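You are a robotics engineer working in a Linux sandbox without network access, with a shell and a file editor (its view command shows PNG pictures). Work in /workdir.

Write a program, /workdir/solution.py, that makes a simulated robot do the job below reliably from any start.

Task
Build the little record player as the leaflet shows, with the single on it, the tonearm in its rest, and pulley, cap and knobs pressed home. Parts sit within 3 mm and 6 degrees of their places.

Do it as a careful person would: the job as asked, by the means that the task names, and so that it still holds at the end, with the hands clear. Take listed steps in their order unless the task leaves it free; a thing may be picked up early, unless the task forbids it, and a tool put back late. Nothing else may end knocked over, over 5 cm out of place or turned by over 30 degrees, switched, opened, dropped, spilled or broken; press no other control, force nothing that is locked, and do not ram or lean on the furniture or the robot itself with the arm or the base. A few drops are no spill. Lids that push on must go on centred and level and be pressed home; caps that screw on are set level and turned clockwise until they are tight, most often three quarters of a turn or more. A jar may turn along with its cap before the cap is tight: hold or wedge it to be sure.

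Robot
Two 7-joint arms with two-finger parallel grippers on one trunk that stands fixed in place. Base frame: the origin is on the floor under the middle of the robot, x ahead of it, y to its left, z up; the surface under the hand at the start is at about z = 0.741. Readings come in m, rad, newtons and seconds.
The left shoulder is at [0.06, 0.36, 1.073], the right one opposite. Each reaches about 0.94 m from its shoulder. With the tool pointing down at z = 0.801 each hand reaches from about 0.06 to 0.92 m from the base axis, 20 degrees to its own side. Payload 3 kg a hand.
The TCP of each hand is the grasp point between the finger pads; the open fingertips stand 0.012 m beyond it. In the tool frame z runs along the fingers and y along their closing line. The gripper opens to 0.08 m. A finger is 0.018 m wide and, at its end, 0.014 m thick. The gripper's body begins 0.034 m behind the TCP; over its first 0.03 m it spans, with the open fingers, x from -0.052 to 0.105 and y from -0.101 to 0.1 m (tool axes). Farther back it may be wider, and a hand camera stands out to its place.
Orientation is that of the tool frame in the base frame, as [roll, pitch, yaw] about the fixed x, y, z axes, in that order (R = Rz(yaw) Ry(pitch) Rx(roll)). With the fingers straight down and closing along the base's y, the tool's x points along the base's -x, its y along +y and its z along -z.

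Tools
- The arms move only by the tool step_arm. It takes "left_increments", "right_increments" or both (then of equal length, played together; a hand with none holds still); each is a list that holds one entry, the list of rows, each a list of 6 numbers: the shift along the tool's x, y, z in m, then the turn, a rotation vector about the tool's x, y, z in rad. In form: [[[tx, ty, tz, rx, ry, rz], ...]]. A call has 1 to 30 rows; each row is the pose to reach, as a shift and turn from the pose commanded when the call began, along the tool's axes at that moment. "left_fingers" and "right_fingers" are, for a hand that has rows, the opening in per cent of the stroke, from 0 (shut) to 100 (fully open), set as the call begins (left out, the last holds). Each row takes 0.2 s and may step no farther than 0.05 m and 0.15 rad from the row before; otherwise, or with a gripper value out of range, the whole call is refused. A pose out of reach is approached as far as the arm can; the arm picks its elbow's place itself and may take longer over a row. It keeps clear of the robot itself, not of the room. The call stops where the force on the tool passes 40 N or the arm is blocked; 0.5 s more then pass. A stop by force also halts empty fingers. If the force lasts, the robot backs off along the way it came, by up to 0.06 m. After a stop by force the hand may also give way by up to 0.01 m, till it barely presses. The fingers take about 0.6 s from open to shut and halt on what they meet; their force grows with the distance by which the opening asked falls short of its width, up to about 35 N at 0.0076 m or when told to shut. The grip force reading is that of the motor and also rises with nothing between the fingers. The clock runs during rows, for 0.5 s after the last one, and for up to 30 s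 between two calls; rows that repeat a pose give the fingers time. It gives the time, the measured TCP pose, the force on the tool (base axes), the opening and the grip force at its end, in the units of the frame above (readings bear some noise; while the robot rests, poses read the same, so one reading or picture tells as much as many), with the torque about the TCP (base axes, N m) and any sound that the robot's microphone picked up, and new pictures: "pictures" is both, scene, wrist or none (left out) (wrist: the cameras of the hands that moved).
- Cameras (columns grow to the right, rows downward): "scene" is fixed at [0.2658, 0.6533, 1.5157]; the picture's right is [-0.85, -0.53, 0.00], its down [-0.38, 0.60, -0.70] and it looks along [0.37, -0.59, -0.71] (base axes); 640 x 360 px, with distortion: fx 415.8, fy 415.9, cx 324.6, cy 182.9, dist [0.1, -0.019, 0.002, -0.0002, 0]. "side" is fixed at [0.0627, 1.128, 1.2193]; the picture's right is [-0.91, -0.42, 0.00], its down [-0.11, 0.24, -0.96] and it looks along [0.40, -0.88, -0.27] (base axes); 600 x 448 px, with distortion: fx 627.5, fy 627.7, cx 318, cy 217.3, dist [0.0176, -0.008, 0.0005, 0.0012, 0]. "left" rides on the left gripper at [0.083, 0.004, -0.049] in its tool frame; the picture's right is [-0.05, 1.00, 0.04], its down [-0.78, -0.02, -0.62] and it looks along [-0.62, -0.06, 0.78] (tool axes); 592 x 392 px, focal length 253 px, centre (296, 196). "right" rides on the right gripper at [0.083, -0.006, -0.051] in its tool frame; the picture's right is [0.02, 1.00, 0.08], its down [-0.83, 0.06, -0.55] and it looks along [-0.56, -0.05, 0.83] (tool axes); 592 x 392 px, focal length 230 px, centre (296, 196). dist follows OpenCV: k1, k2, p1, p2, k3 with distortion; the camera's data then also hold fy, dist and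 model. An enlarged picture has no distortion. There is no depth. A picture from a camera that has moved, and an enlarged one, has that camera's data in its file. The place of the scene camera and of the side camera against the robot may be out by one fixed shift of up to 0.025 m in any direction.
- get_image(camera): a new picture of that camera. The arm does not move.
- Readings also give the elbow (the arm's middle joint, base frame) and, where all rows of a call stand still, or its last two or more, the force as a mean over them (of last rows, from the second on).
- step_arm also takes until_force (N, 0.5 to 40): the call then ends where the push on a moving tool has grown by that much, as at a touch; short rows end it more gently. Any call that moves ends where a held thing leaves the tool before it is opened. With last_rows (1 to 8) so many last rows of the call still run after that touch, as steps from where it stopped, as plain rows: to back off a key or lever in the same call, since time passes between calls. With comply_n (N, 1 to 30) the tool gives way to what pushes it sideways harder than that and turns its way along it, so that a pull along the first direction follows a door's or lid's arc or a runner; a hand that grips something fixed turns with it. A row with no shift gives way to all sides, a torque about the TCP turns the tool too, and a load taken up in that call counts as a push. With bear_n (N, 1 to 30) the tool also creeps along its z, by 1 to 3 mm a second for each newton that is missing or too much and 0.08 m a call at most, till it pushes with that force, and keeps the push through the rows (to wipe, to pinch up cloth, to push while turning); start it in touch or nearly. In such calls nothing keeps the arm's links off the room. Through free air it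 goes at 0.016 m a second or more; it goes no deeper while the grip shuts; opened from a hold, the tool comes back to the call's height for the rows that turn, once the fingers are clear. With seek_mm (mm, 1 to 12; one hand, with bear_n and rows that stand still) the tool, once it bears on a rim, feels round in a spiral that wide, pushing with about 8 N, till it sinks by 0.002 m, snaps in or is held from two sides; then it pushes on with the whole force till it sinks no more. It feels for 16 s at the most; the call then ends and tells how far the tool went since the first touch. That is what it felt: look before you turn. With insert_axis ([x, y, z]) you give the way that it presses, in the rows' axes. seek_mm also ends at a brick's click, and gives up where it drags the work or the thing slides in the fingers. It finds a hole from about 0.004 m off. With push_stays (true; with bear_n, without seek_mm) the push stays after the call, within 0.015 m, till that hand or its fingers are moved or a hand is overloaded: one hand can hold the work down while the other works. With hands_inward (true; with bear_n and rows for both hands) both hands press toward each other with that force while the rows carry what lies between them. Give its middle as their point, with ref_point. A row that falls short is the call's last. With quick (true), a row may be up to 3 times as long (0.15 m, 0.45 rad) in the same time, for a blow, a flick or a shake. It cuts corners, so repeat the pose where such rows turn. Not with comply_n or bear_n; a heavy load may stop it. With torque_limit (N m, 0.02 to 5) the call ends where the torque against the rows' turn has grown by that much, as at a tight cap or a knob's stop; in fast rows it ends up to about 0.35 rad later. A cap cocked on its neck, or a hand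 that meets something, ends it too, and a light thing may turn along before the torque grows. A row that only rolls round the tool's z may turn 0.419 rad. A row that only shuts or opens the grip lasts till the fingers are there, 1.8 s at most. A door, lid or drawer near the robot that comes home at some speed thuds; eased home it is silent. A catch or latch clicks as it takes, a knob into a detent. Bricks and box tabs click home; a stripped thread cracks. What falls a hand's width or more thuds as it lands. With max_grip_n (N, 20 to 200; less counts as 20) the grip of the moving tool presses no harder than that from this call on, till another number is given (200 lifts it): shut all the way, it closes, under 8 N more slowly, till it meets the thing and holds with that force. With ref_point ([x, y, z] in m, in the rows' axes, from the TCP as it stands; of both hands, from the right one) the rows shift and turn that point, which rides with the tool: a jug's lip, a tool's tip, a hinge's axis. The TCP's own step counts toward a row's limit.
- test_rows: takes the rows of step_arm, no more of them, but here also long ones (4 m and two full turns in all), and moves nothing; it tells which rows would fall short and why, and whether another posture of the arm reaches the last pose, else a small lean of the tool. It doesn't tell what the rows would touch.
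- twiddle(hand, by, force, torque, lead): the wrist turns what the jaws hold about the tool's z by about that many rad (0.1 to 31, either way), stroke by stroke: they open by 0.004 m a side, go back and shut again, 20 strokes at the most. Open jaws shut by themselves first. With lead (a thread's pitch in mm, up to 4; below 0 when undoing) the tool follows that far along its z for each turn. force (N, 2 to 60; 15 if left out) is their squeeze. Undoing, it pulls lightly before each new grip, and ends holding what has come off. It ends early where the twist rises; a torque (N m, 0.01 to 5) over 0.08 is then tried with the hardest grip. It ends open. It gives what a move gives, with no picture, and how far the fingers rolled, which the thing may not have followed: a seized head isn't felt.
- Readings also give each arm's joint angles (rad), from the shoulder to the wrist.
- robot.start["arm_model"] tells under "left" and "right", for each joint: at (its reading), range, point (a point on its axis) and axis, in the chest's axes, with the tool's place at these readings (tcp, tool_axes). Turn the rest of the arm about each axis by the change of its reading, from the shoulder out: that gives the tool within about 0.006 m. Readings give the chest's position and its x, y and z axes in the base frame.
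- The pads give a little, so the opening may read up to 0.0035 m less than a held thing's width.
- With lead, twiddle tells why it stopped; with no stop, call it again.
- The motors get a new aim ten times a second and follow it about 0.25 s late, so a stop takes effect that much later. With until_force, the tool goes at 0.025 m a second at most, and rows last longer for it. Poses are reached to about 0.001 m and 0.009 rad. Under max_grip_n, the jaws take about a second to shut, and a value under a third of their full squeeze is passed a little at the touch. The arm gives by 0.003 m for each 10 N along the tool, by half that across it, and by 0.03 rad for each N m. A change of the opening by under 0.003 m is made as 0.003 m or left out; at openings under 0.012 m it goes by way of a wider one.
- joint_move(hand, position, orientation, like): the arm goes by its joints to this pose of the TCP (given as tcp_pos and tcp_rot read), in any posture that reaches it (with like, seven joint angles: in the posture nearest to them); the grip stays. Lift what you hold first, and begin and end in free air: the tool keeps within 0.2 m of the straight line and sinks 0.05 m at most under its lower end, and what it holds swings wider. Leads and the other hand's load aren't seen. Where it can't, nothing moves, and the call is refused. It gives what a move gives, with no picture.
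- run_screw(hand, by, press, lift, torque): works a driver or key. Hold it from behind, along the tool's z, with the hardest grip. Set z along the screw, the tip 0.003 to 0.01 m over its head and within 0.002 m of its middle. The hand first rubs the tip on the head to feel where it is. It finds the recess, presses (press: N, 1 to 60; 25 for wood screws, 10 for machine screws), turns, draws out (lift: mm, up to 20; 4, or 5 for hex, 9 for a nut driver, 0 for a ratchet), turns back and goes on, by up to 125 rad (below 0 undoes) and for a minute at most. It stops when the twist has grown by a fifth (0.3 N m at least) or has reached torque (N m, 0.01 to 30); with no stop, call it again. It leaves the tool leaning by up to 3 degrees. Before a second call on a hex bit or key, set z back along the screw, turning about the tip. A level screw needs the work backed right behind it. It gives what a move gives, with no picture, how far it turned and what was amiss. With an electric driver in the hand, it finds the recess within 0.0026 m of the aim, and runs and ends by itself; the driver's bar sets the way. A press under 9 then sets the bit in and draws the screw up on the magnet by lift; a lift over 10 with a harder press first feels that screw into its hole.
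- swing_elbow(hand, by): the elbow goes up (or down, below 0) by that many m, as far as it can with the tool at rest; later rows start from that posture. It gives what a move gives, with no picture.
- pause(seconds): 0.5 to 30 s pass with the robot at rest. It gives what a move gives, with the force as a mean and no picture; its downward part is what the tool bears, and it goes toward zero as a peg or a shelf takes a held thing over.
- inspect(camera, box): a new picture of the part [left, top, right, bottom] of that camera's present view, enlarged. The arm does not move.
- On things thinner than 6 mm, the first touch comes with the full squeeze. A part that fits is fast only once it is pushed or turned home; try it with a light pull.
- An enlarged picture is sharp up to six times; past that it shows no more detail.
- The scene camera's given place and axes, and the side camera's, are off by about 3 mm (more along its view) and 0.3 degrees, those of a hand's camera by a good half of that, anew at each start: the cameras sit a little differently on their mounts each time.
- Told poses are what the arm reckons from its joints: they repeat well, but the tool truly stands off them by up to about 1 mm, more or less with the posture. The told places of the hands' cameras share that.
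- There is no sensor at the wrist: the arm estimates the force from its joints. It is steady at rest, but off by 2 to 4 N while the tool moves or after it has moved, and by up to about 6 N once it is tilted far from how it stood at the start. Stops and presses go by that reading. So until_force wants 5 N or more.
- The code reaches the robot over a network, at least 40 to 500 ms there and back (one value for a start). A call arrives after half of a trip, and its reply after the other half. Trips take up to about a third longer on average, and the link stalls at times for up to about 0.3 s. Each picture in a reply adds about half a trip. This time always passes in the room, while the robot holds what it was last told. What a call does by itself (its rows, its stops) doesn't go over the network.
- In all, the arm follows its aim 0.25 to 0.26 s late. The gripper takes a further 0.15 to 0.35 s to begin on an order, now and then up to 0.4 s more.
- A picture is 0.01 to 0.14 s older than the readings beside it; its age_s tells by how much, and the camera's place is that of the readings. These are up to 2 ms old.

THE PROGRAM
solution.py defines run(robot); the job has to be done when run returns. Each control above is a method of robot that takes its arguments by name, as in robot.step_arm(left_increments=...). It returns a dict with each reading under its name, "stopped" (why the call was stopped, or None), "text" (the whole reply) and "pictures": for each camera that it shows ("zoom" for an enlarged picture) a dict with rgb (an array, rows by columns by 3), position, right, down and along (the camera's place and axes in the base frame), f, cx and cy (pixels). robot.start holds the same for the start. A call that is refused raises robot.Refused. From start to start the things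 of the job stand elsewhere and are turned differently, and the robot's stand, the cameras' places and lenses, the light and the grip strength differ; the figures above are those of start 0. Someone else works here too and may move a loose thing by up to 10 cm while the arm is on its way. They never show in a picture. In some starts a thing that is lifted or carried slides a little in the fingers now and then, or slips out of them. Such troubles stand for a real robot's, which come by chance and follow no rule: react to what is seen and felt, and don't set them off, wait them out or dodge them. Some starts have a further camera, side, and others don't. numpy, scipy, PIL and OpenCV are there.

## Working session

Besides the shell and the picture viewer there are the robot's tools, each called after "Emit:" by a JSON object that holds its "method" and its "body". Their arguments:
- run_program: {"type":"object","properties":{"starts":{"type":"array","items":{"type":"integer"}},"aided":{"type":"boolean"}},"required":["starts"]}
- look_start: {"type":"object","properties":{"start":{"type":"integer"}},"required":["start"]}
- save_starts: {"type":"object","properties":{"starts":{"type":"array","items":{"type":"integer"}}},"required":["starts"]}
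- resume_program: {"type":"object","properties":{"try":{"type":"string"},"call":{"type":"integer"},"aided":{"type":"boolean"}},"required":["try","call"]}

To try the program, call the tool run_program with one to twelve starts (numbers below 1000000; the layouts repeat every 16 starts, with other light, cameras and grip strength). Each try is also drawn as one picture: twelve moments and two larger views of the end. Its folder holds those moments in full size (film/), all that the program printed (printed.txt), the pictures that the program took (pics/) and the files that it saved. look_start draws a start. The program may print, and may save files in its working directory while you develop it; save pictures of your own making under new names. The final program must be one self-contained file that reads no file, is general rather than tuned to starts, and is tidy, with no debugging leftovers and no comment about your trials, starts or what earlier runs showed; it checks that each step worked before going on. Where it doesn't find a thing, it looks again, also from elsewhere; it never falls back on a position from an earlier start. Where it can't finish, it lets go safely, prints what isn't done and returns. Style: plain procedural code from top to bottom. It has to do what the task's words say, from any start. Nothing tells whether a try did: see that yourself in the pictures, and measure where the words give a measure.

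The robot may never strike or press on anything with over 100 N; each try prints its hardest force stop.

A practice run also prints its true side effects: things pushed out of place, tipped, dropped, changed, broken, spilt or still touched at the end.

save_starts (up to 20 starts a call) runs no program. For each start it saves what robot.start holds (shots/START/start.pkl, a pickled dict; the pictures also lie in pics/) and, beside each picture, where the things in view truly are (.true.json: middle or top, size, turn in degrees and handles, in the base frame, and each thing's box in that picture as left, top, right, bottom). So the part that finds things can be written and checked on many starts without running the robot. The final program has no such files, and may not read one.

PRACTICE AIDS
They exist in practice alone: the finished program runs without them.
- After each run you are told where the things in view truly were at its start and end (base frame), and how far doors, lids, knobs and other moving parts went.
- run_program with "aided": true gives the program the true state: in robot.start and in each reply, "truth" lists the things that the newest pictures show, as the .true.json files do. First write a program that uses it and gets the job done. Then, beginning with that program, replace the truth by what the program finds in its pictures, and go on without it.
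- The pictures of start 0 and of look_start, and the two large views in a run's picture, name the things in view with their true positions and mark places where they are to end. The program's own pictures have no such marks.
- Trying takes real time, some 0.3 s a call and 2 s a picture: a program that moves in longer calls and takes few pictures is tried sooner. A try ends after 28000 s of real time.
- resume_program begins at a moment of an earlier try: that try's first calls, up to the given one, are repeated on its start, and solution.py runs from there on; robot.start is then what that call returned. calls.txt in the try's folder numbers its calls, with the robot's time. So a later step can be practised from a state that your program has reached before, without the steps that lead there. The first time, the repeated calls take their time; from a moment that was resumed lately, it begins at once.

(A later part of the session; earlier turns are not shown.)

```bash
cd /workdir && ls && wc -l src/*.py && cat src/85_single.py src/80_handle.py
```

```text
dev
pics
runs
shots
solution.py
src
src_bak_twohand
start0
view
  226 src/10_shapes.py
   46 src/20_map.py
  191 src/30_vision.py
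  197 src/40_arms.py
   83 src/50_camera.py
  327 src/60_find.py
  195 src/70_plan.py
  157 src/80_handle.py
   58 src/85_single.py
  116 src/90_job.py
 1596 total


# ---------------------------------------------------------------- freeing the single from its stand

# The way of the single's rim as it is tipped over the peg and pushed on till it leans on the stand: rise and push.
PRISE = np.array([(0, 1), (6, 1.2), (12, 1.5), (17.5, 4.2), (23, 7), (40, 24), (40, 32), (28, 58)]) / 1000


def pegged(thing):
    """Whether the single still sits on its stand, whose peg fills its hole."""
    stand = the('board')['pose'] @ frame(WORLD['scale'] * np.array([290, 55, 36]))
    return thing['kind'] == 'single' and apart(thing['pose'], stand) < 0.02 and tilt(thing['pose']) < 0.12


def prising(thing, angle, facing, rise, push):
    """The tool pose whose outer pad has raised the single's rim and pushed it in, with the inner tip clear of the peg."""
    scale, width, depth = WORLD['scale'], sizes(thing)[0] + 0.004, 0.015
    out = np.sqrt((117.4 * scale) ** 2 - rise ** 2) - 30 * scale - push
    roll = np.arcsin(max(6 * scale + 0.001 + depth - rise, 0) / width)
    rim = frame(thing['pose'][:3, 3], yawed(angle)) @ frame([0, out, rise], turn([-roll, 0, 0]))
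    return rim @ frame(axes=pointing(np.pi * (facing < 0))) @ frame([0, -facing * width / 2, depth - 0.012])


def slide_cost(thing, angle, maps):
    """A cost for what the single would meet, or for the board that it would leave, if pushed from this side."""
    origin, felt = frame(thing['pose'][:3, 3], yawed(angle)), the('board')['pose'][2, 3]
    disc = WORLD['scale'] * np.vstack([radius * around(72) for radius in (52, 64, 76, 87.4)])
    points = np.vstack([placed(origin @ frame([0, -push, rise], turn([slope, 0, 0])), disc)
                        for push, rise, slope in ((0.025, 0.002, 0.41), (0.06, -0.004, 0.33))])
    points = points[np.linalg.norm(points - origin[:3, 3], axis=1) > 0.045]
    meets = [sunk(heights, points) > 0 for heights in maps]
    return np.dot(meets, [8, 2, 1]) + 300 * max(sunk(maps[0], points), 0) + 1.5 * (height_at(maps[0], points).min() < felt - 0.005)


def prise(robot, thing):
    """Tips the single up by its rim and pushes it over the peg, so that its hole is free for a finger."""
    maps, width, before, ways = room(thing), sizes(thing)[0] + 0.004, thing['pose'], []
    for hand, angle, facing in itertools.product(SIDES, circling(36), (1, -1)):
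        poses = [prising(thing, angle, facing, *point) for point in [(0, -0.005), *PRISE]]
        cost = strain(hand, *poses, shifted(poses[0], 0.04 * UP)) + 0.1 * abs(heading(poses[0]))
        cost += max(crowding(maps, placed(pose, hand_points(width)) + 0.002 * UP) for pose in poses)
        cost += slide_cost(thing, angle, maps) + 3 * sum(apart(poses[0], other) < 0.03 for other in thing['tried'])
        ways.append((cost, hand, angle, facing))
    _, hand, angle, facing = min(ways)
    start = prising(thing, angle, facing, 0, -0.005)
    log('prise', *min(ways), start)  #D
    thing['tried'].append(start)
    if not travel(robot, hand, shifted(start, 0.04 * UP)) or not unmoved(robot, hand, thing):
        return
    thing['pose'] = before
    set_fingers(robot, hand, width)
    if lower(robot, hand, start, np.linspace(0.035, 0, 8)) < 0.002:
        follow(robot, {hand: [prising(thing, angle, facing, 0, 0.005)]}, step=0.0005, until_force=5)
        touch = (start - tool(hand))[:3, 3] @ yawed(angle)[:, 1] - 0.005
        log('touch', touch * 1000)  #D
        path = [prising(thing, angle, facing, rise, touch + push) for rise, push in PRISE]
        follow(robot, {hand: path}, step=0.002, until_force=20)
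    release(robot, hand)


# ---------------------------------------------------------------- handling a part with one hand

# The ways a part can slip between the pads: shifts and turns in the tool's axes.
SLIPS = np.vstack([np.c_[lattice(np.linspace(-0.005, 0.005, 5), [0], np.linspace(-0.005, 0.01, 7)), np.zeros((35, 3))],
                   np.c_[np.zeros((16, 3)), np.kron([[-0.36], [-0.24], [-0.14], [-0.06], [0.06], [0.14], [0.24], [0.36]], np.eye(3)[1:])]])


def release(robot, hand):
    """Opens the fingers a little and draws the hand back."""
    follow(robot, {hand: [tool(hand)] * 3}, width=max(opening(hand), 0.008) + 0.009)
    WORLD['held'] = None
    back = aim(hand) @ frame(-0.02 * UP)
    follow(robot, {hand: [back, shifted(back, 0.02 * UP)]}, step=0.012)


def unmoved(robot, hand, thing):
    """A last look at a part from over it; tells whether it still lies there."""
    kind, heights = thing['kind'], height_map(thing, the('board'))
    views = [snap(robot, hand, np.vstack([extent(thing), patch(thing['pose'][:3, 3], 0.025, 0.025)]))]
    score, pose = best_fit(kind, [thing['pose']], views, 0.002, (0.002, 0.002, 0.0002, 0, 0, 0.02), heights)
    log('before grip', score, (pose - thing['pose'])[:3, 3] * 1000, dev_error(kind, pose))  #D
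    dev_draw('pre', views, [(kind, pose)], heights)  #D
    if drawn(views[0], kind, thing['pose'], heights)[3] < 0.3:
        return True
    if score < 0.3 or apart(pose, thing['pose']) > 0.004:
        return False
    thing['pose'] = pose
    return True


def take(robot, thing, hand, goal, width):
    """Grips a part and lifts it clear; tells whether it is between the fingers."""
    before, back = thing['pose'], -closing(goal[:3, 1])[:, 2]
    thing['tried'].append(goal)
    if not travel(robot, hand, shifted(goal, (0.03 - sizes(thing)[3]) * back)) or not unmoved(robot, hand, thing):
        return False
    goal = shifted(goal, (thing['pose'] - before)[:3, 3])
    set_fingers(robot, hand, width)
    way_down = [shifted(goal, height * back) for height in (0.028, 0.022, 0.016, 0.012, 0.008, 0.004, 0.002, 0)]
    if not follow(robot, {hand: way_down}, step=0.007, until_force=9) and not near(tool(hand), goal, 0.0035, 0.03):
        log('BLOCKED')  #D
        follow(robot, {hand: [shifted(goal, 0.04 * back)]})
        return False
    set_fingers(robot, hand, 0)
    if not width - 0.019 < opening(hand) < width - 0.004:
        log('EMPTY')  #D
        release(robot, hand)
        return False
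    grip = relative(tool(hand), thing['pose'])
    thing.update(hand=hand, grip=grip, first_grip=grip, match=0.7, tried=[])
    WORLD['held'] = thing
    follow(robot, {hand: [shifted(aim(hand), 0.025 * UP)]}, step=0.006)
    return True


def measure_grip(robot, hand, thing):
    """Measures how a part sits in the fingers now; if it matches worse than before, it may have slipped."""
    kind, axes, play = thing['kind'], tool(hand)[:3, :3], (0.002,) * 3 + (0.08,) * 3
    expected = thing['pose'] = tool(hand) @ thing['grip']
    views = [snap(robot, hand, np.vstack([extent(thing), patch(expected[:3, 3], 0.024, 0.024)]))]
    score, pose = best_fit(kind, [expected, tool(hand) @ thing['first_grip']], views, 0.002, play)
    scores = [score]  #D
    for size in (1, 0.4) if score < 0.88 * thing['match'] else ():
        slipped = [frame(pose[:3, 3] + axes @ slip[:3], turn(axes @ slip[3:]) @ pose[:3, :3]) for slip in size * SLIPS]
        score, pose = max((score, pose), best_fit(kind, slipped, views, 0.002, play), key=lambda result: result[0] + 0.04 * (result[1] is pose))
        scores.append(score)  #D
    log('held', np.round(scores, 2), 'change', (relative(tool(hand), pose) - thing['grip'])[:3, 3] * 1000, np.degrees(axes.T @ expected[:3, :3] @ difference(expected, pose)[3:]), dev_error(kind, pose))  #D
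    dev_draw('held', views, [(kind, pose)], None)  #D
    if score > 0.3:
        thing.update(pose=pose, grip=relative(tool(hand), pose), match=max(score, 0.6))


def lower(robot, hand, goal, heights, force=9):
    """Lowers a hand through these heights over a pose till it meets something; returns the height that is left."""
    follow(robot, {hand: [shifted(goal, height * UP) for height in heights]}, until_force=force)
    return (tool(hand) - goal)[2, 3]


def insert(robot, hand, goal, rise, spiral):
    """Lowers a held part onto its pin by feel, from rise over its seat, where it meets the pin; tells whether it went on."""
    follow(robot, {hand: [shifted(goal, (rise + 0.006) * UP), shifted(goal, (rise + 0.003) * UP)]}, step=0.01)
    left = lower(robot, hand, goal, np.r_[rise + np.arange(0.002, -0.004, -0.001), np.arange(rise - 0.005, 0, -0.002), 0])
    if left > 0.004 and not empty(hand):
        log('MET at', left * 1000, 'rise', rise * 1000)  #D
        left = lower(robot, hand, goal, np.r_[np.arange(left, 0, -0.001), 0], 14)
    if left > 0.004 and not empty(hand):
        follow(robot, {hand: [aim(hand)] * 5}, bear_n=10, seek_mm=spiral, insert_axis=(-UP @ aim(hand)[:3, :3]).tolist())
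        log('SEEK', (tool(hand) - goal)[:3, 3] * 1000)  #D
        felt = (tool(hand) - goal)[:3, 3] * [1, 1, 0]
        goal = shifted(goal, unit(felt) * max(np.linalg.norm(felt) - 0.0015, 0))
        left = lower(robot, hand, goal, np.r_[np.arange((tool(hand) - goal)[2, 3], 0, -0.002), 0])
    log('down to', (tool(hand) - goal)[:3, 3] * 1000)  #D
    if left > 0.004:
        follow(robot, {hand: [shifted(aim(hand), (rise + 0.014 - left) * UP)]}, step=0.005)
    return left <= 0.004


def carry(robot, hand, thing):
    """Takes a held part to its seat, or else to a spot where it can be gripped anew, and lets go of it."""
    spots, tries = free_spots(thing, height_map(thing)), 0
    for moves in range(12):
        if empty(hand):
            break
        measure_grip(robot, hand, thing)
        cost, goal, seated = destination(thing, hand, tool(hand), thing['grip'], room(thing), spots, tries < 3 and moves < 9)
        log('destination', cost, goal, seated)  #D
        _, _, _, foot, top = sizes(thing)
        rise = top - foot - WORLD['scale'] * thing['seat'][2] if seated else 0.005
        if cost > 100:
            break
        if not near(tool(hand), shifted(goal, (rise + 0.014) * UP), 0.012, 0.15):
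            travel(robot, hand, shifted(goal, (rise + 0.014) * UP))
            continue
        if not seated:
            lower(robot, hand, goal, np.arange(0.012, 0.002, -0.003))
            break
        tries, on_plinth = tries + 1, relative(the('plinth')['pose'], goal)
        spiral = 1 if thing['kind'] == 'weight' else 2 + tries
        if plinth_in_place(robot, hand, thing) and insert(robot, hand, the('plinth')['pose'] @ on_plinth, rise, spiral):
            thing['pose'] = frame(seat_of(thing)[:3, 3], (tool(hand) @ thing['grip'])[:3, :3])
            release(robot, hand)
            return
    put_down(robot, hand, thing)


def put_down(robot, hand, thing):
    """Lets go of a part once it has come down on what is under it; one that has fallen is expected there, too."""
    gap = -sunk(height_map(thing), extent({**thing, 'pose': tool(hand) @ thing['grip']}))
    if empty(hand):
        log('LOST', tool(hand))  #D
        thing['pose'] = shifted(tool(hand) @ thing['grip'], -gap * UP)
    else:
        if gap > 0:
            lower(robot, hand, aim(hand), -np.r_[np.arange(0, gap, 0.003), gap + 0.0005])
        thing['pose'] = tool(hand) @ thing['grip']
    release(robot, hand)


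def press(robot, thing, force):
    """Presses a part down with the shut fingertips; tells whether it took that force."""
    maps, points = room(thing), hand_points(0)
    top, sink = placed(thing['pose'], -sizes(thing)[3] * UP), (thing['pose'] - seat_of(thing))[2, 3] * UP
    goals = [frame(top, pointing(yaw, lean)) @ frame([0.005 * np.sign(lean), 0, -0.012])
             for yaw in circling(24) for lean in (-0.3, -0.15, 0, 0.15, 0.3)]
    _, hand, goal = min(((strain(hand, goal) + 0.2 * abs(heading(goal)) + apart(tool(hand), goal) + 12 * leaning(goal)
                          + crowding(maps, placed(goal, points) - sink), hand, goal)
                         for hand in SIDES for goal in goals), key=first)
    if not travel(robot, hand, shifted(goal, 0.05 * UP)):
        return False
    set_fingers(robot, hand, 0)
    follow(robot, {hand: [shifted(goal, 0.004 * UP)]}, step=0.015)
    pressed = not follow(robot, {hand: [shifted(goal, -0.02 * UP)]}, step=0.00125, until_force=force)
    log('pressed', (tool(hand) - goal)[:3, 3] * 1000)  #D
    follow(robot, {hand: [shifted(aim(hand), 0.05 * UP)]}, step=0.015)
    return pressed
```

```bash
cd /workdir && cat src/60_find.py src/90_job.py
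```

```text
# ---------------------------------------------------------------- finding things

def patch(centre, x, y):
    """The corners of a level rectangle with these half sides."""
    return centre + lattice((-x, x), (-y, y), [0])


def scan(kind, views, centre, yaws, half, cell, heights=None):
    """The best match for a large, level thing within half of centre, as (score, pose)."""
    guesses = [(kind, frame(centre, yawed(yaw))) for yaw in yaws]
    scores, shares = sum(sweep(view, guesses, half, cell, heights) for view in views)
    scores /= np.maximum(shares, 0.6 * len(views))
    which, *shift = np.unravel_index(scores.argmax(), scores.shape)
    return scores.max(), shifted(guesses[which][1], np.r_[np.array(shift) - round(half / cell), 0] * cell)


def sightings(robot, hand):
    """Pictures of the plinth from many sides and distances, each with the pose that it shows."""
    plinth, solid, seen = the('plinth')['pose'], widened(height_map(), 0.02), []
    for swing, lean, distance in ((0, 0.15, 0.36), (0, 0.1, 0.18), (1.2, 0.3, 0.18), (1.2, -0.2, 0.34), (-1.2, -0.2, 0.34),
                                  (-1.2, -0.1, 0.19), (-2.4, 0.2, 0.18), (-2.4, 0.75, 0.34)):
        axes = pointing(bearing(hand, plinth[:3, 3]) + SIDES[hand] * swing, lean)
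        goal = eye_at(hand, plinth[:3, 3] - distance * axes @ unit(np.array([-0.42, 0, 1])), axes)
        if strain(hand, goal) > 50 or sunk(solid, placed(goal, hand_points(0.08))) > -0.01:
            continue
        travel(robot, hand, goal)
        view = snap(robot, hand, placed(plinth, patch(0, 0.16, 0.125)))
        poses = [scan('plinth', [view], plinth[:3, 3] + rise * UP, [heading(plinth)], 0.03, 0.003)[1] for rise in (-0.01, 0, 0.01)]
        score, pose = best_fit('plinth', poses, [view], 0.008, (0.02, 0.02, 0.02, 0.01, 0.01, 0.05))
        log('calib', hand, swing, lean, distance, pose, agreement('plinth', pose, [view]))  #D
        dev_draw('cal', [view], [('plinth', pose)], None)  #D
        seen.append((score, {**view, 'blurs': {}}, pose))
    return [(view, pose) for score, view, pose in seen if score > max(0.35, 0.75 * max(map(first, seen)))]


def calibrate(seen):
    """Works out the plinth's pose, the kit's scale and the errors of the cameras' mounts from the sightings."""
    plinth, marks = the('plinth'), lattice((-100, 100), (-70, 70), [0])

    def unpacked(x):
        corrections = {hand: frame(error[:3], turn(error[3:])) for hand, error in zip(SIDES, x[5:].reshape(2, 6))}
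        return plinth['pose'] @ frame(x[:3], yawed(x[3])), WORLD['scale'] * (1 + x[4]), corrections

    def errors(x):
        pose, scale, corrections = unpacked(x)
        misses = [np.cross(placed(relative(view['pose'] @ corrections[view['hand']], pose), scale * marks),
                           unit(placed(relative(view['pose'], shown), WORLD['scale'] * marks))) for view, shown in seen]
        return np.r_[np.ravel(misses) / 0.0005, x[5:] / np.tile([0.002, 0.002, 0.004, 0.004, 0.004, 0.004], 2)]

    if any(sum(view['hand'] == hand for view, _ in seen) < 4 for hand in SIDES):
        return False
    result = least_squares(errors, np.zeros(17), x_scale=0.001, loss='soft_l1')
    log('calibrated', (result.x[5:] * 1000).round(1), 'worst', np.abs(result.fun).max(), *unpacked(result.x)[:1], unpacked(result.x)[1] * 1000)  #D
    if np.abs(result.fun).max() > 8:
        return False
    plinth['pose'], WORLD['scale'], corrections = unpacked(result.x)
    for hand in SIDES:
        WORLD['camera'][hand]['correction'] = corrections[hand]
    return True


def sight_plinth(robot, centre):
    """The plinth's rough pose from high over a spot, or None."""
    for attempt, shift in enumerate((0, 0.2, -0.2, 0)):
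        spot = centre + [0, shift, 0]
        views = look_at(robot, patch(spot, 0.25, 0.4), 0.42, attempt)
        _, pose = scan('plinth', views[:1], spot, circling(120), 0.35, 0.005)
        pose = fit('plinth', pose, views[:1], 0.012, (0.02, 0.02, 0.03, 0, 0, 0.1))
        log('plinth', pose, agreement('plinth', pose, views[:1]))  #D
        if agreement('plinth', pose, views[:1]) > 0.3:
            return pose
    return None


def find_bench(robot):
    """Finds the plinth, calibrates both cameras on it, and finds the board under it and the leaflet behind it."""
    for _ in range(3):
        pose = sight_plinth(robot, np.array([0.6, 0, WORLD['table'] + 0.055]))
        if pose is None:
            return False
        WORLD['things'] = [{'kind': 'plinth', 'pose': pose}]
        if calibrate([sighting for hand in SIDES for sighting in sightings(robot, hand)]):
            break
    else:
        return False
    plinth = the('plinth')['pose']
    centre = plinth[:3, 3] - 46 * WORLD['scale'] * UP
    WORLD['table'] = centre[2] - 10 * WORLD['scale']
    heights, views = height_map(), []
    for hand, side in SIDES.items():
        travel(robot, hand, eye_at(hand, centre + [-0.14, 0.15 * side, 0.45], pointing(0, 0.2)))
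        views.append(snap(robot, hand, patch(centre, 0.3, 0.55)))
    _, pose = scan('board', views, centre, heading(plinth) + np.arange(-0.7, 0.7, 0.015), 0.2, 0.005, heights)
    pose = fit('board', pose, views, 0.008, (0.02, 0.02, 0, 0, 0, 0.05), heights)
    log('board', pose, agreement('board', pose, views, heights))  #D
    WORLD['things'].append({'kind': 'board', 'pose': pose})
    felt = placed(pose, lattice(np.linspace(-0.35, 0.35, 60), np.linspace(-0.13, 0.13, 20), [0]))
    for view in views:
        tones = sample(view['rgb'], project(view, felt))[in_sight(view, felt, heights)]
        WORLD['camera'][view['hand']]['grey'] = np.median(tones, 0) + 1
    behind = np.r_[placed(plinth, [-0.13, 0.22, 0])[:2], WORLD['table']]
    yaws = heading(plinth) + np.arange(-0.6, 0.6, 0.025)
    score, place, kind = max(((*scan(kind, views, behind, yaws, 0.18, 0.005, heights), kind) for kind in LEAFLETS), key=first)
    log(kind, score, place)  #D
    if score > 0.3:
        WORLD['things'].append({'kind': kind, 'pose': place})
    return agreement('board', pose, views, heights) > 0.25


def blob_contrast(view, grid, cell):
    """How far the colour at each spot differs from all that lies round it, at any of the small parts' sizes."""
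    image = sample(blurred(view, 1.0), project(view, grid)) @ np.float32([[0.58, 2, 1.1], [0.58, -2, 1.1], [0.58, 0, -2.2]])
    best = 0
    for radius in np.array([0.0065, 0.01, 0.015, 0.022]) / cell:
        soft = cv2.GaussianBlur(image, (0, 0), 0.22 * radius)
        way = unit(soft - cv2.GaussianBlur(image, (0, 0), 0.8 * radius))
        ring = [np.roll(soft, shift, (0, 1)) for shift in np.rint(radius * around(12)[:, :2]).astype(int)]
        best = np.maximum(best, np.min([((soft - other) * way).sum(2) for other in ring], 0))
    return best


def blobs(views, centre):
    """Spots round centre where a small part may lie, as (score, pose)."""
    cell, heights = 0.0015, height_map()
    grid = centre + np.dstack(np.meshgrid(np.arange(-0.17, 0.17, cell), np.arange(-0.24, 0.24, cell), [0.0], indexing='ij'))
    grid[..., 2] = cv2.morphologyEx(height_at(heights, grid), cv2.MORPH_OPEN, np.ones((31, 31), np.uint8)) + 0.012
    total, count = 0, 0
    for view in views:
        seen = in_sight(view, grid, heights)
        contrast = cv2.dilate(blob_contrast(view, grid, cell) * seen, np.ones((7, 7), np.uint8))
        total, count = total + np.log1p(contrast / 10) * seen, count + seen
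    scores = cv2.GaussianBlur(total / (count + 0.2), (0, 0), 2)
    peaks = np.argwhere((scores == cv2.dilate(scores, np.ones((19, 19), np.uint8))) & (scores > 1.0))
    for kinds, doubt in ((('platter', 'single'), 0.5), (LEAFLETS, 9)):
        bare = height_map(*(thing for thing in WORLD['things'] if thing['kind'] in kinds))
        scores -= doubt * (height_at(widened(heights - bare, 0.006), grid) > 0)
    return [(scores[i, j], frame(grid[i, j])) for i, j in peaks if scores[i, j] > 1.0]


def attitudes(kind, pose):
    """The ways a small part can lie, or those close to a large part's rough pose."""
    if kind == 'rest':
        return [yawed(a) @ turn(tip) for tip in ((0, 0, 0), (np.pi / 2, 0, 0), (0, np.pi / 2, 0)) for a in circling(24)]
    if kind in COLOURS:
        return [yawed(a) @ turn([0, tip, 0]) for tip, count in ((0, 1), (0.35, 8), (0.72, 16), (np.pi / 2, 24), (np.pi, 1))
                for a in circling(count)]
    if kind == 'tonearm':
        return [yawed(heading(pose) + a) @ turn([tip, 0, 0]) for a in (-0.04, -0.02, 0, 0.02, 0.04)
                for tip in (-0.1, -0.05, 0, 0.05, 0.1, 0.15)]
    return [turn(tip) @ yawed(heading(pose)) for tip in [0 * UP, *(0.1 * around(6)), *(0.22 * around(10)), *(0.38 * around(16))]]


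def matches(views, spot, kinds, cell, heights):
    """Each way that these kinds can lie, where it fits best near a spot, as (kind, pose) with the likeliest first."""
    guesses = [(kind, frame(spot[:3, 3], axes)) for kind in kinds for axes in attitudes(kind, spot)]
    maps = [sweep(view, guesses, 30 * cell, cell, heights) for view in views]
    maps = [scores / np.maximum(shares, 0.6) for scores, shares in maps]
    rays = [spot[:3, 3] - view['pose'][:3, 3] for view in views]
    best, shifts = np.full(len(guesses), -np.inf), np.zeros((len(guesses), 3))
    for rise in np.arange(-0.018, 0.025, 0.002):
        scores = sum(np.roll(one, np.rint(rise * ray[:2] / ray[2] / cell).astype(int), (1, 2))
                     for one, ray in zip(maps, rays)).reshape(len(guesses), -1)
        better = scores.max(1) > best
        shifts[better, :2] = (np.c_[np.unravel_index(scores[better].argmax(1), (61, 61))] - 30) * cell
        shifts[better, 2], best[better] = rise, scores[better].max(1)
    return [(guesses[k][0], shifted(guesses[k][1], shifts[k])) for k in np.argsort(-best)]


def identify(views, spot, kinds, heights):
    """Which of these kinds lies at a spot and how, as (score, kind, pose)."""
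    cell = 0.0007 if kinds[0] in COLOURS else 0.0012
    ranked, results = matches(views, spot, kinds, cell, heights), []
    for kind in kinds:
        poses = [pose for other, pose in ranked if other == kind]
        upright = next(pose for pose in poses if tilt(pose) < 0.01)
        for pose in [upright] + (poses[:2] if len(kinds) > 1 else poses[:6] + [spot]):
            pose = fit(kind, pose, views, 3 * cell, (0.004,) * 3 + (0.2,) * 3, heights)
            results.append(judged(kind, pose, views, heights))
    _, kind, pose = max(results, key=first)
    for pose in (upended(pose), frame(pose[:3, 3], yawed(heading(pose)))) if kind in COLOURS else ():
        pose = fit(kind, pose, views, 0.002, (0.003,) * 3 + (0.1,) * 3, heights)
        results.append(judged(kind, pose, views, heights))
    results.sort(key=lambda result: -result[0])  #D
    log('identify', results[0][2], *['%s%.2f' % (r[1][:4], r[0]) for r in results[:5]], dev_error(*results[0][1:]))  #D
    dev_draw('id', views, [results[0][1:]], heights)  #D
    return max(results, key=first)


def upended(pose):
    return pose @ frame(axes=turn([np.pi, 0, 0]))


def judged(kind, pose, views, heights):
    """A match as (score, kind, pose); a part is taken to lean or to stand on its head only where that shows clearly."""
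    score = agreement(kind, pose, views, heights) - colour_misfit(kind, pose, views, heights)
    pose = upended(pose) if kind in EITHER_WAY_UP and pose[2, 2] < 0 else pose
    return score - 0.08 * (pose[2, 2] < -0.5) - min(0.1 * abs(np.sin(2 * tilt(pose))), 0.04), kind, pose


def examine(robot, spot, kinds, attempt=0, thing=None):
    """The thing of one of these kinds that lies at a spot, or None; a faint match counts only if a second look agrees."""
    points = spot[:3, 3] + 0.028 * around(12) if kinds[0] in COLOURS else extent({'kind': kinds[0], 'pose': spot})
    faint = None
    for look in (attempt, attempt + 1):
        views = look_at(robot, points, 0.17 if kinds[0] in COLOURS else 0.21, look, thing)
        score, kind, pose = identify(views, spot, kinds, height_map(thing, the('board')))
        if score < 0.35:
            break
        if score > 0.53 or (faint == kind and np.linalg.norm((pose - spot)[:3, 2:] * [0.01, 1]) < 0.003):
            return {'kind': kind, 'pose': pose}
        faint, points, spot = kind, points + (pose - spot)[:3, 3], pose
    return None


def claimed(pose):
    """Whether a spot is on a pin, a stand or a small feature of something that is known already."""
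    return any(np.ptp(lump[:, :2], axis=0).max() < 0.045 and np.linalg.norm(lump.mean(0)[:2] - pose[:2, 3]) < 0.014
               for thing in WORLD['things'] for lump in lumps(thing['kind'], thing['pose']))


def missing():
    kinds = [kind for kind, _ in STEPS]
    for thing in WORLD['things']:
        if thing['kind'] in kinds:
            kinds.remove(thing['kind'])
    return kinds


def search(robot, centres, attempt):
    """Looks over the table round these spots, then closely at whatever may be a missing part."""
    log('SEARCH', len(centres), attempt, missing())  #D
    surveys = [(look_at(robot, patch(centre, 0.14, 0.21), 0.34, attempt), centre) for centre in centres]
    for kind, height, yaws in (('platter', 8, circling(20, 2 * np.pi / 3)), ('single', 30, [0]), ('tonearm', 19, circling(144))):
        if kind in missing():
            heights = height_map(the('board'))
            leads = [scan(kind, views, centre + height * WORLD['scale'] * UP, yaws, 0.22, 0.0025, heights)
                     for views, centre in surveys]
            log('leads', kind, np.round([lead[0] for lead in leads], 2))  #D
            for score, spot in sorted(leads, key=lambda lead: -lead[0])[:3]:
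                found = score > 0.2 and kind in missing() and examine(robot, spot, [kind], attempt)
                if found:
                    WORLD['things'].append(found)
    leads = [(score - 0.4 * sum(apart(spot, other) < 0.014 for other in WORLD['blanks']), spot)
             for survey in surveys for score, spot in blobs(*survey)]
    tried, patience = [], 5 + 2 * attempt
    for score, spot in sorted(leads, key=first, reverse=True):
        if not patience or not set(missing()) & set(COLOURS):
            break
        if claimed(spot) or any(apart(spot, other) < 0.014 for other in tried):
            continue
        log('blob', score, spot)  #D
        tried.append(spot)
        found = examine(robot, spot, list(COLOURS), attempt)
        if found and found['kind'] in missing() and not claimed(found['pose']):
            WORLD['things'].append(found)
        else:
            WORLD['blanks'].append(spot)
            patience -= 1


def search_table(robot, attempt):
    spots = [(-0.36, -0.14), (-0.36, 0.08), (0, 0.08), (0, -0.14), (0.36, -0.14), (0.36, 0.08)]
    search(robot, placed(the('board')['pose'], (1 + 0.15 * attempt) * np.c_[spots, np.zeros(6)]), attempt)


def forget(thing):
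    WORLD['things'] = [other for other in WORLD['things'] if other is not thing]


def locate(robot, thing, doubts):
    """Measures a part anew, searching for it if it is no longer where it was; tells whether it was found."""
    kind, last = thing['kind'], thing['pose']
    for attempt in range(2):
        found = examine(robot, last, [kind], attempt + doubts, thing)
        if found:
            thing['pose'] = found['pose']
            return True
    forget(thing)
    for attempt in range(4):
        known = len(WORLD['things'])
        if attempt:
            search_table(robot, attempt - 1)
        else:
            search(robot, [np.r_[last[:2, 3], the('board')['pose'][2, 3]]], 0)
        for found in WORLD['things'][known:]:
            if found['kind'] == kind:
                forget(found)
                thing['pose'] = found['pose']
                WORLD['things'].append(thing)
                return True
    return False


def move_plinth(pose):
    """Notes a new pose of the plinth; what is mounted on it goes along."""
    change = pose @ np.linalg.inv(the('plinth')['pose'])
    for thing in WORLD['things']:
        if thing['kind'] == 'plinth' or thing.get('mounted'):
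            thing['pose'] = change @ thing['pose']


def snap_past_load(robot, hand, points):
    view = snap(robot, hand, points)
    for lump in lumps(WORLD['held']['kind'], tool(hand) @ WORLD['held']['grip']):
        cover(view, lump)
    return view


def plinth_in_place(robot, hand, thing):
    """Measures the plinth past a held part; tells whether it is where it was, and else looks for it from higher up."""
    plinth, heights = the('plinth')['pose'], height_map(the('plinth'), thing)
    views = [snap_past_load(robot, hand, patch(seat_of(thing)[:3, 3], 0.1, 0.1))]
    score, pose = best_fit('plinth', [plinth], views, 0.004, (0.004, 0.004, 0.0002, 0, 0, 0.01), heights)
    log('plinth', score, (pose - plinth)[:3, 3] * 1000, np.degrees(heading(pose) - heading(plinth)))  #D
    dev_draw('plinth', views, [('plinth', pose)], heights)  #D
    if score > 0.3:
        trust = 0.3 if thing['kind'] == 'single' else 1
        move_plinth(blend(plinth, shifted(pose, (plinth - pose)[2, 3] * UP), trust))
        return True
    travel(robot, hand, eye_at(hand, plinth[:3, 3] + [-0.1, 0, 0.34], pointing(0, 0.1)))
    views = [snap_past_load(robot, hand, patch(plinth[:3, 3], 0.28, 0.28))]
    _, pose = scan('plinth', views, plinth[:3, 3], heading(plinth) + np.arange(-0.7, 0.7, 0.02), 0.14, 0.003)
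    move_plinth(best_fit('plinth', [plinth, pose], views, 0.006, (0.01, 0.01, 0, 0, 0, 0.05))[1])
    log('REFIND', the('plinth')['pose'])  #D
    return False


# ---------------------------------------------------------------- the job

def misplacement(thing):
    """How far a part is from its seat: sideways, in height, and by what angle."""
    seat, pose = seat_of(thing), thing['pose']
    fold = {'tonearm': 1, 'rest': 2}.get(thing['kind'])
    twist = abs(wrapped(fold * (heading(pose) - heading(seat)))) / fold if fold else 0
    return apart(seat, pose), (pose - seat)[2, 3], max(tilt(pose), twist)


def mount(robot, thing):
    """Brings a part into its seat, looking after every move; tells whether it was seen there."""
    kind, presses, doubts = thing['kind'], 0, 0
    WORLD['snapped'] = False
    for _ in range(12):
        if doubts > 2 or not locate(robot, thing, doubts):
            return False
        aside, above, angle = misplacement(thing)
        log('== ' + thing['kind'], 'aside', aside * 1000, 'above', above * 1000, 'angle', np.degrees(angle))  #D
        on_pin = aside < 0.004 and angle < (0.06 if kind == 'tonearm' else 0.1) and above < 0.012
        if on_pin and kind in PRESSED and presses < 2 and not WORLD['snapped']:
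            presses += press(robot, thing, 30 + 5 * presses)
        elif on_pin and above < 0.003 + 0.002 * WORLD['snapped']:
            return True
        elif pegged(thing):
            prise(robot, thing)
        else:
            way, presses = choose_grip(thing), 0
            doubts += way is None
            if way and take(robot, thing, *way):
                carry(robot, way[0], thing)
    return False


def straighten(robot, thing):
    """Pinches a part that leans in its seat from both sides of where it ought to stand."""
    cost, hand, goal, width = min(grips({**thing, 'pose': seat_of(thing)}, room(thing)), key=first, default=(100,) * 4)
    log('STRAIGHTEN', cost, hand, goal, width)  #D
    if cost < 40 and travel(robot, hand, shifted(goal, 0.05 * UP)):
        set_fingers(robot, hand, width + 0.012)
        if lower(robot, hand, goal, np.linspace(0.03, 0, 8)) < 0.003:
            set_fingers(robot, hand, 0)
        release(robot, hand)


def review(robot):
    """Looks again at the parts that later steps may have shifted, and stands the rest upright if it leans."""
    for thing in map(the, ('single', 'rest', 'tonearm')):
        for attempt in range(3):
            found = examine(robot, seat_of(thing), [thing['kind']], attempt, thing)
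            aside, above, angle = misplacement({**thing, **found}) if found else (np.inf,) * 3
            log('REVIEW', thing['kind'], aside * 1000, above * 1000, np.degrees(angle))  #D
            thing['mounted'] = max(aside, above) < 0.003 and angle < 0.07
            if thing['mounted']:
                break
            if thing['kind'] == 'rest' and attempt < 2:
                straighten(robot, thing)


def begin(robot):
    start = robot.start
    WORLD.clear()
    WORLD.update(now=start, scale=0.00096, table=0.741, things=[], misses=[], blanks=[], held=None, snapped=False,
                 camera={}, shoulder={}, calm=dict.fromkeys(SIDES, 0))
    WORLD['aim'] = {hand: tool(hand) for hand in SIDES}
    for hand in SIDES:
        picture = start['pictures'][hand]
        WORLD['shoulder'][hand] = np.add(start['chest position'], start['arm_model'][hand]['point'][1])
        WORLD['camera'][hand] = {'mount': relative(tool(hand), camera_pose(picture)), 'correction': np.eye(4),
                                 'f': picture['f'], 'centre': np.array([picture['cx'], picture['cy']]),
                                 'size': np.array(picture['rgb'].shape[1::-1])}


def loose(kind):
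    return [thing for thing in WORLD['things'] if thing['kind'] == kind and not thing.get('mounted')]


def build(robot):
    """Goes through the leaflet's steps, up to the first one that fails."""
    if not find_bench(robot):
        return
    for attempt in range(2):
        if missing():
            search_table(robot, attempt)
    log('missing', missing())  #D
    for kind, seat in STEPS:
        for attempt in range(3):
            if not loose(kind):
                search_table(robot, attempt)
        if not loose(kind):
            return
        thing = max(loose(kind), key=lambda thing: thing['pose'][1, 3])
        thing.update(seat=seat, tried=[])
        thing['mounted'] = mount(robot, thing)
        if not thing['mounted']:
            return
    review(robot)


def run(robot):
    robot = dev_wrap(robot)  #D
    begin(robot)
    try:
        build(robot)
    except robot.Refused as refusal:
        print(f'The robot refused a call: {refusal}')
        if WORLD['held']:
            put_down(robot, WORLD['held']['hand'], WORLD['held'])
    for hand in SIDES:
        travel(robot, hand, parked(hand), alone=False)
    dev_end(robot)  #D
    taken = [(thing['kind'], thing['seat']) for thing in WORLD['things'] if thing.get('mounted')]
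    undone = [kind for kind, seat in STEPS if (kind, seat) not in taken]
    print(f'Not done, these parts are not in their seats: {", ".join(undone)}.' if undone else 'The record player is built.')
```

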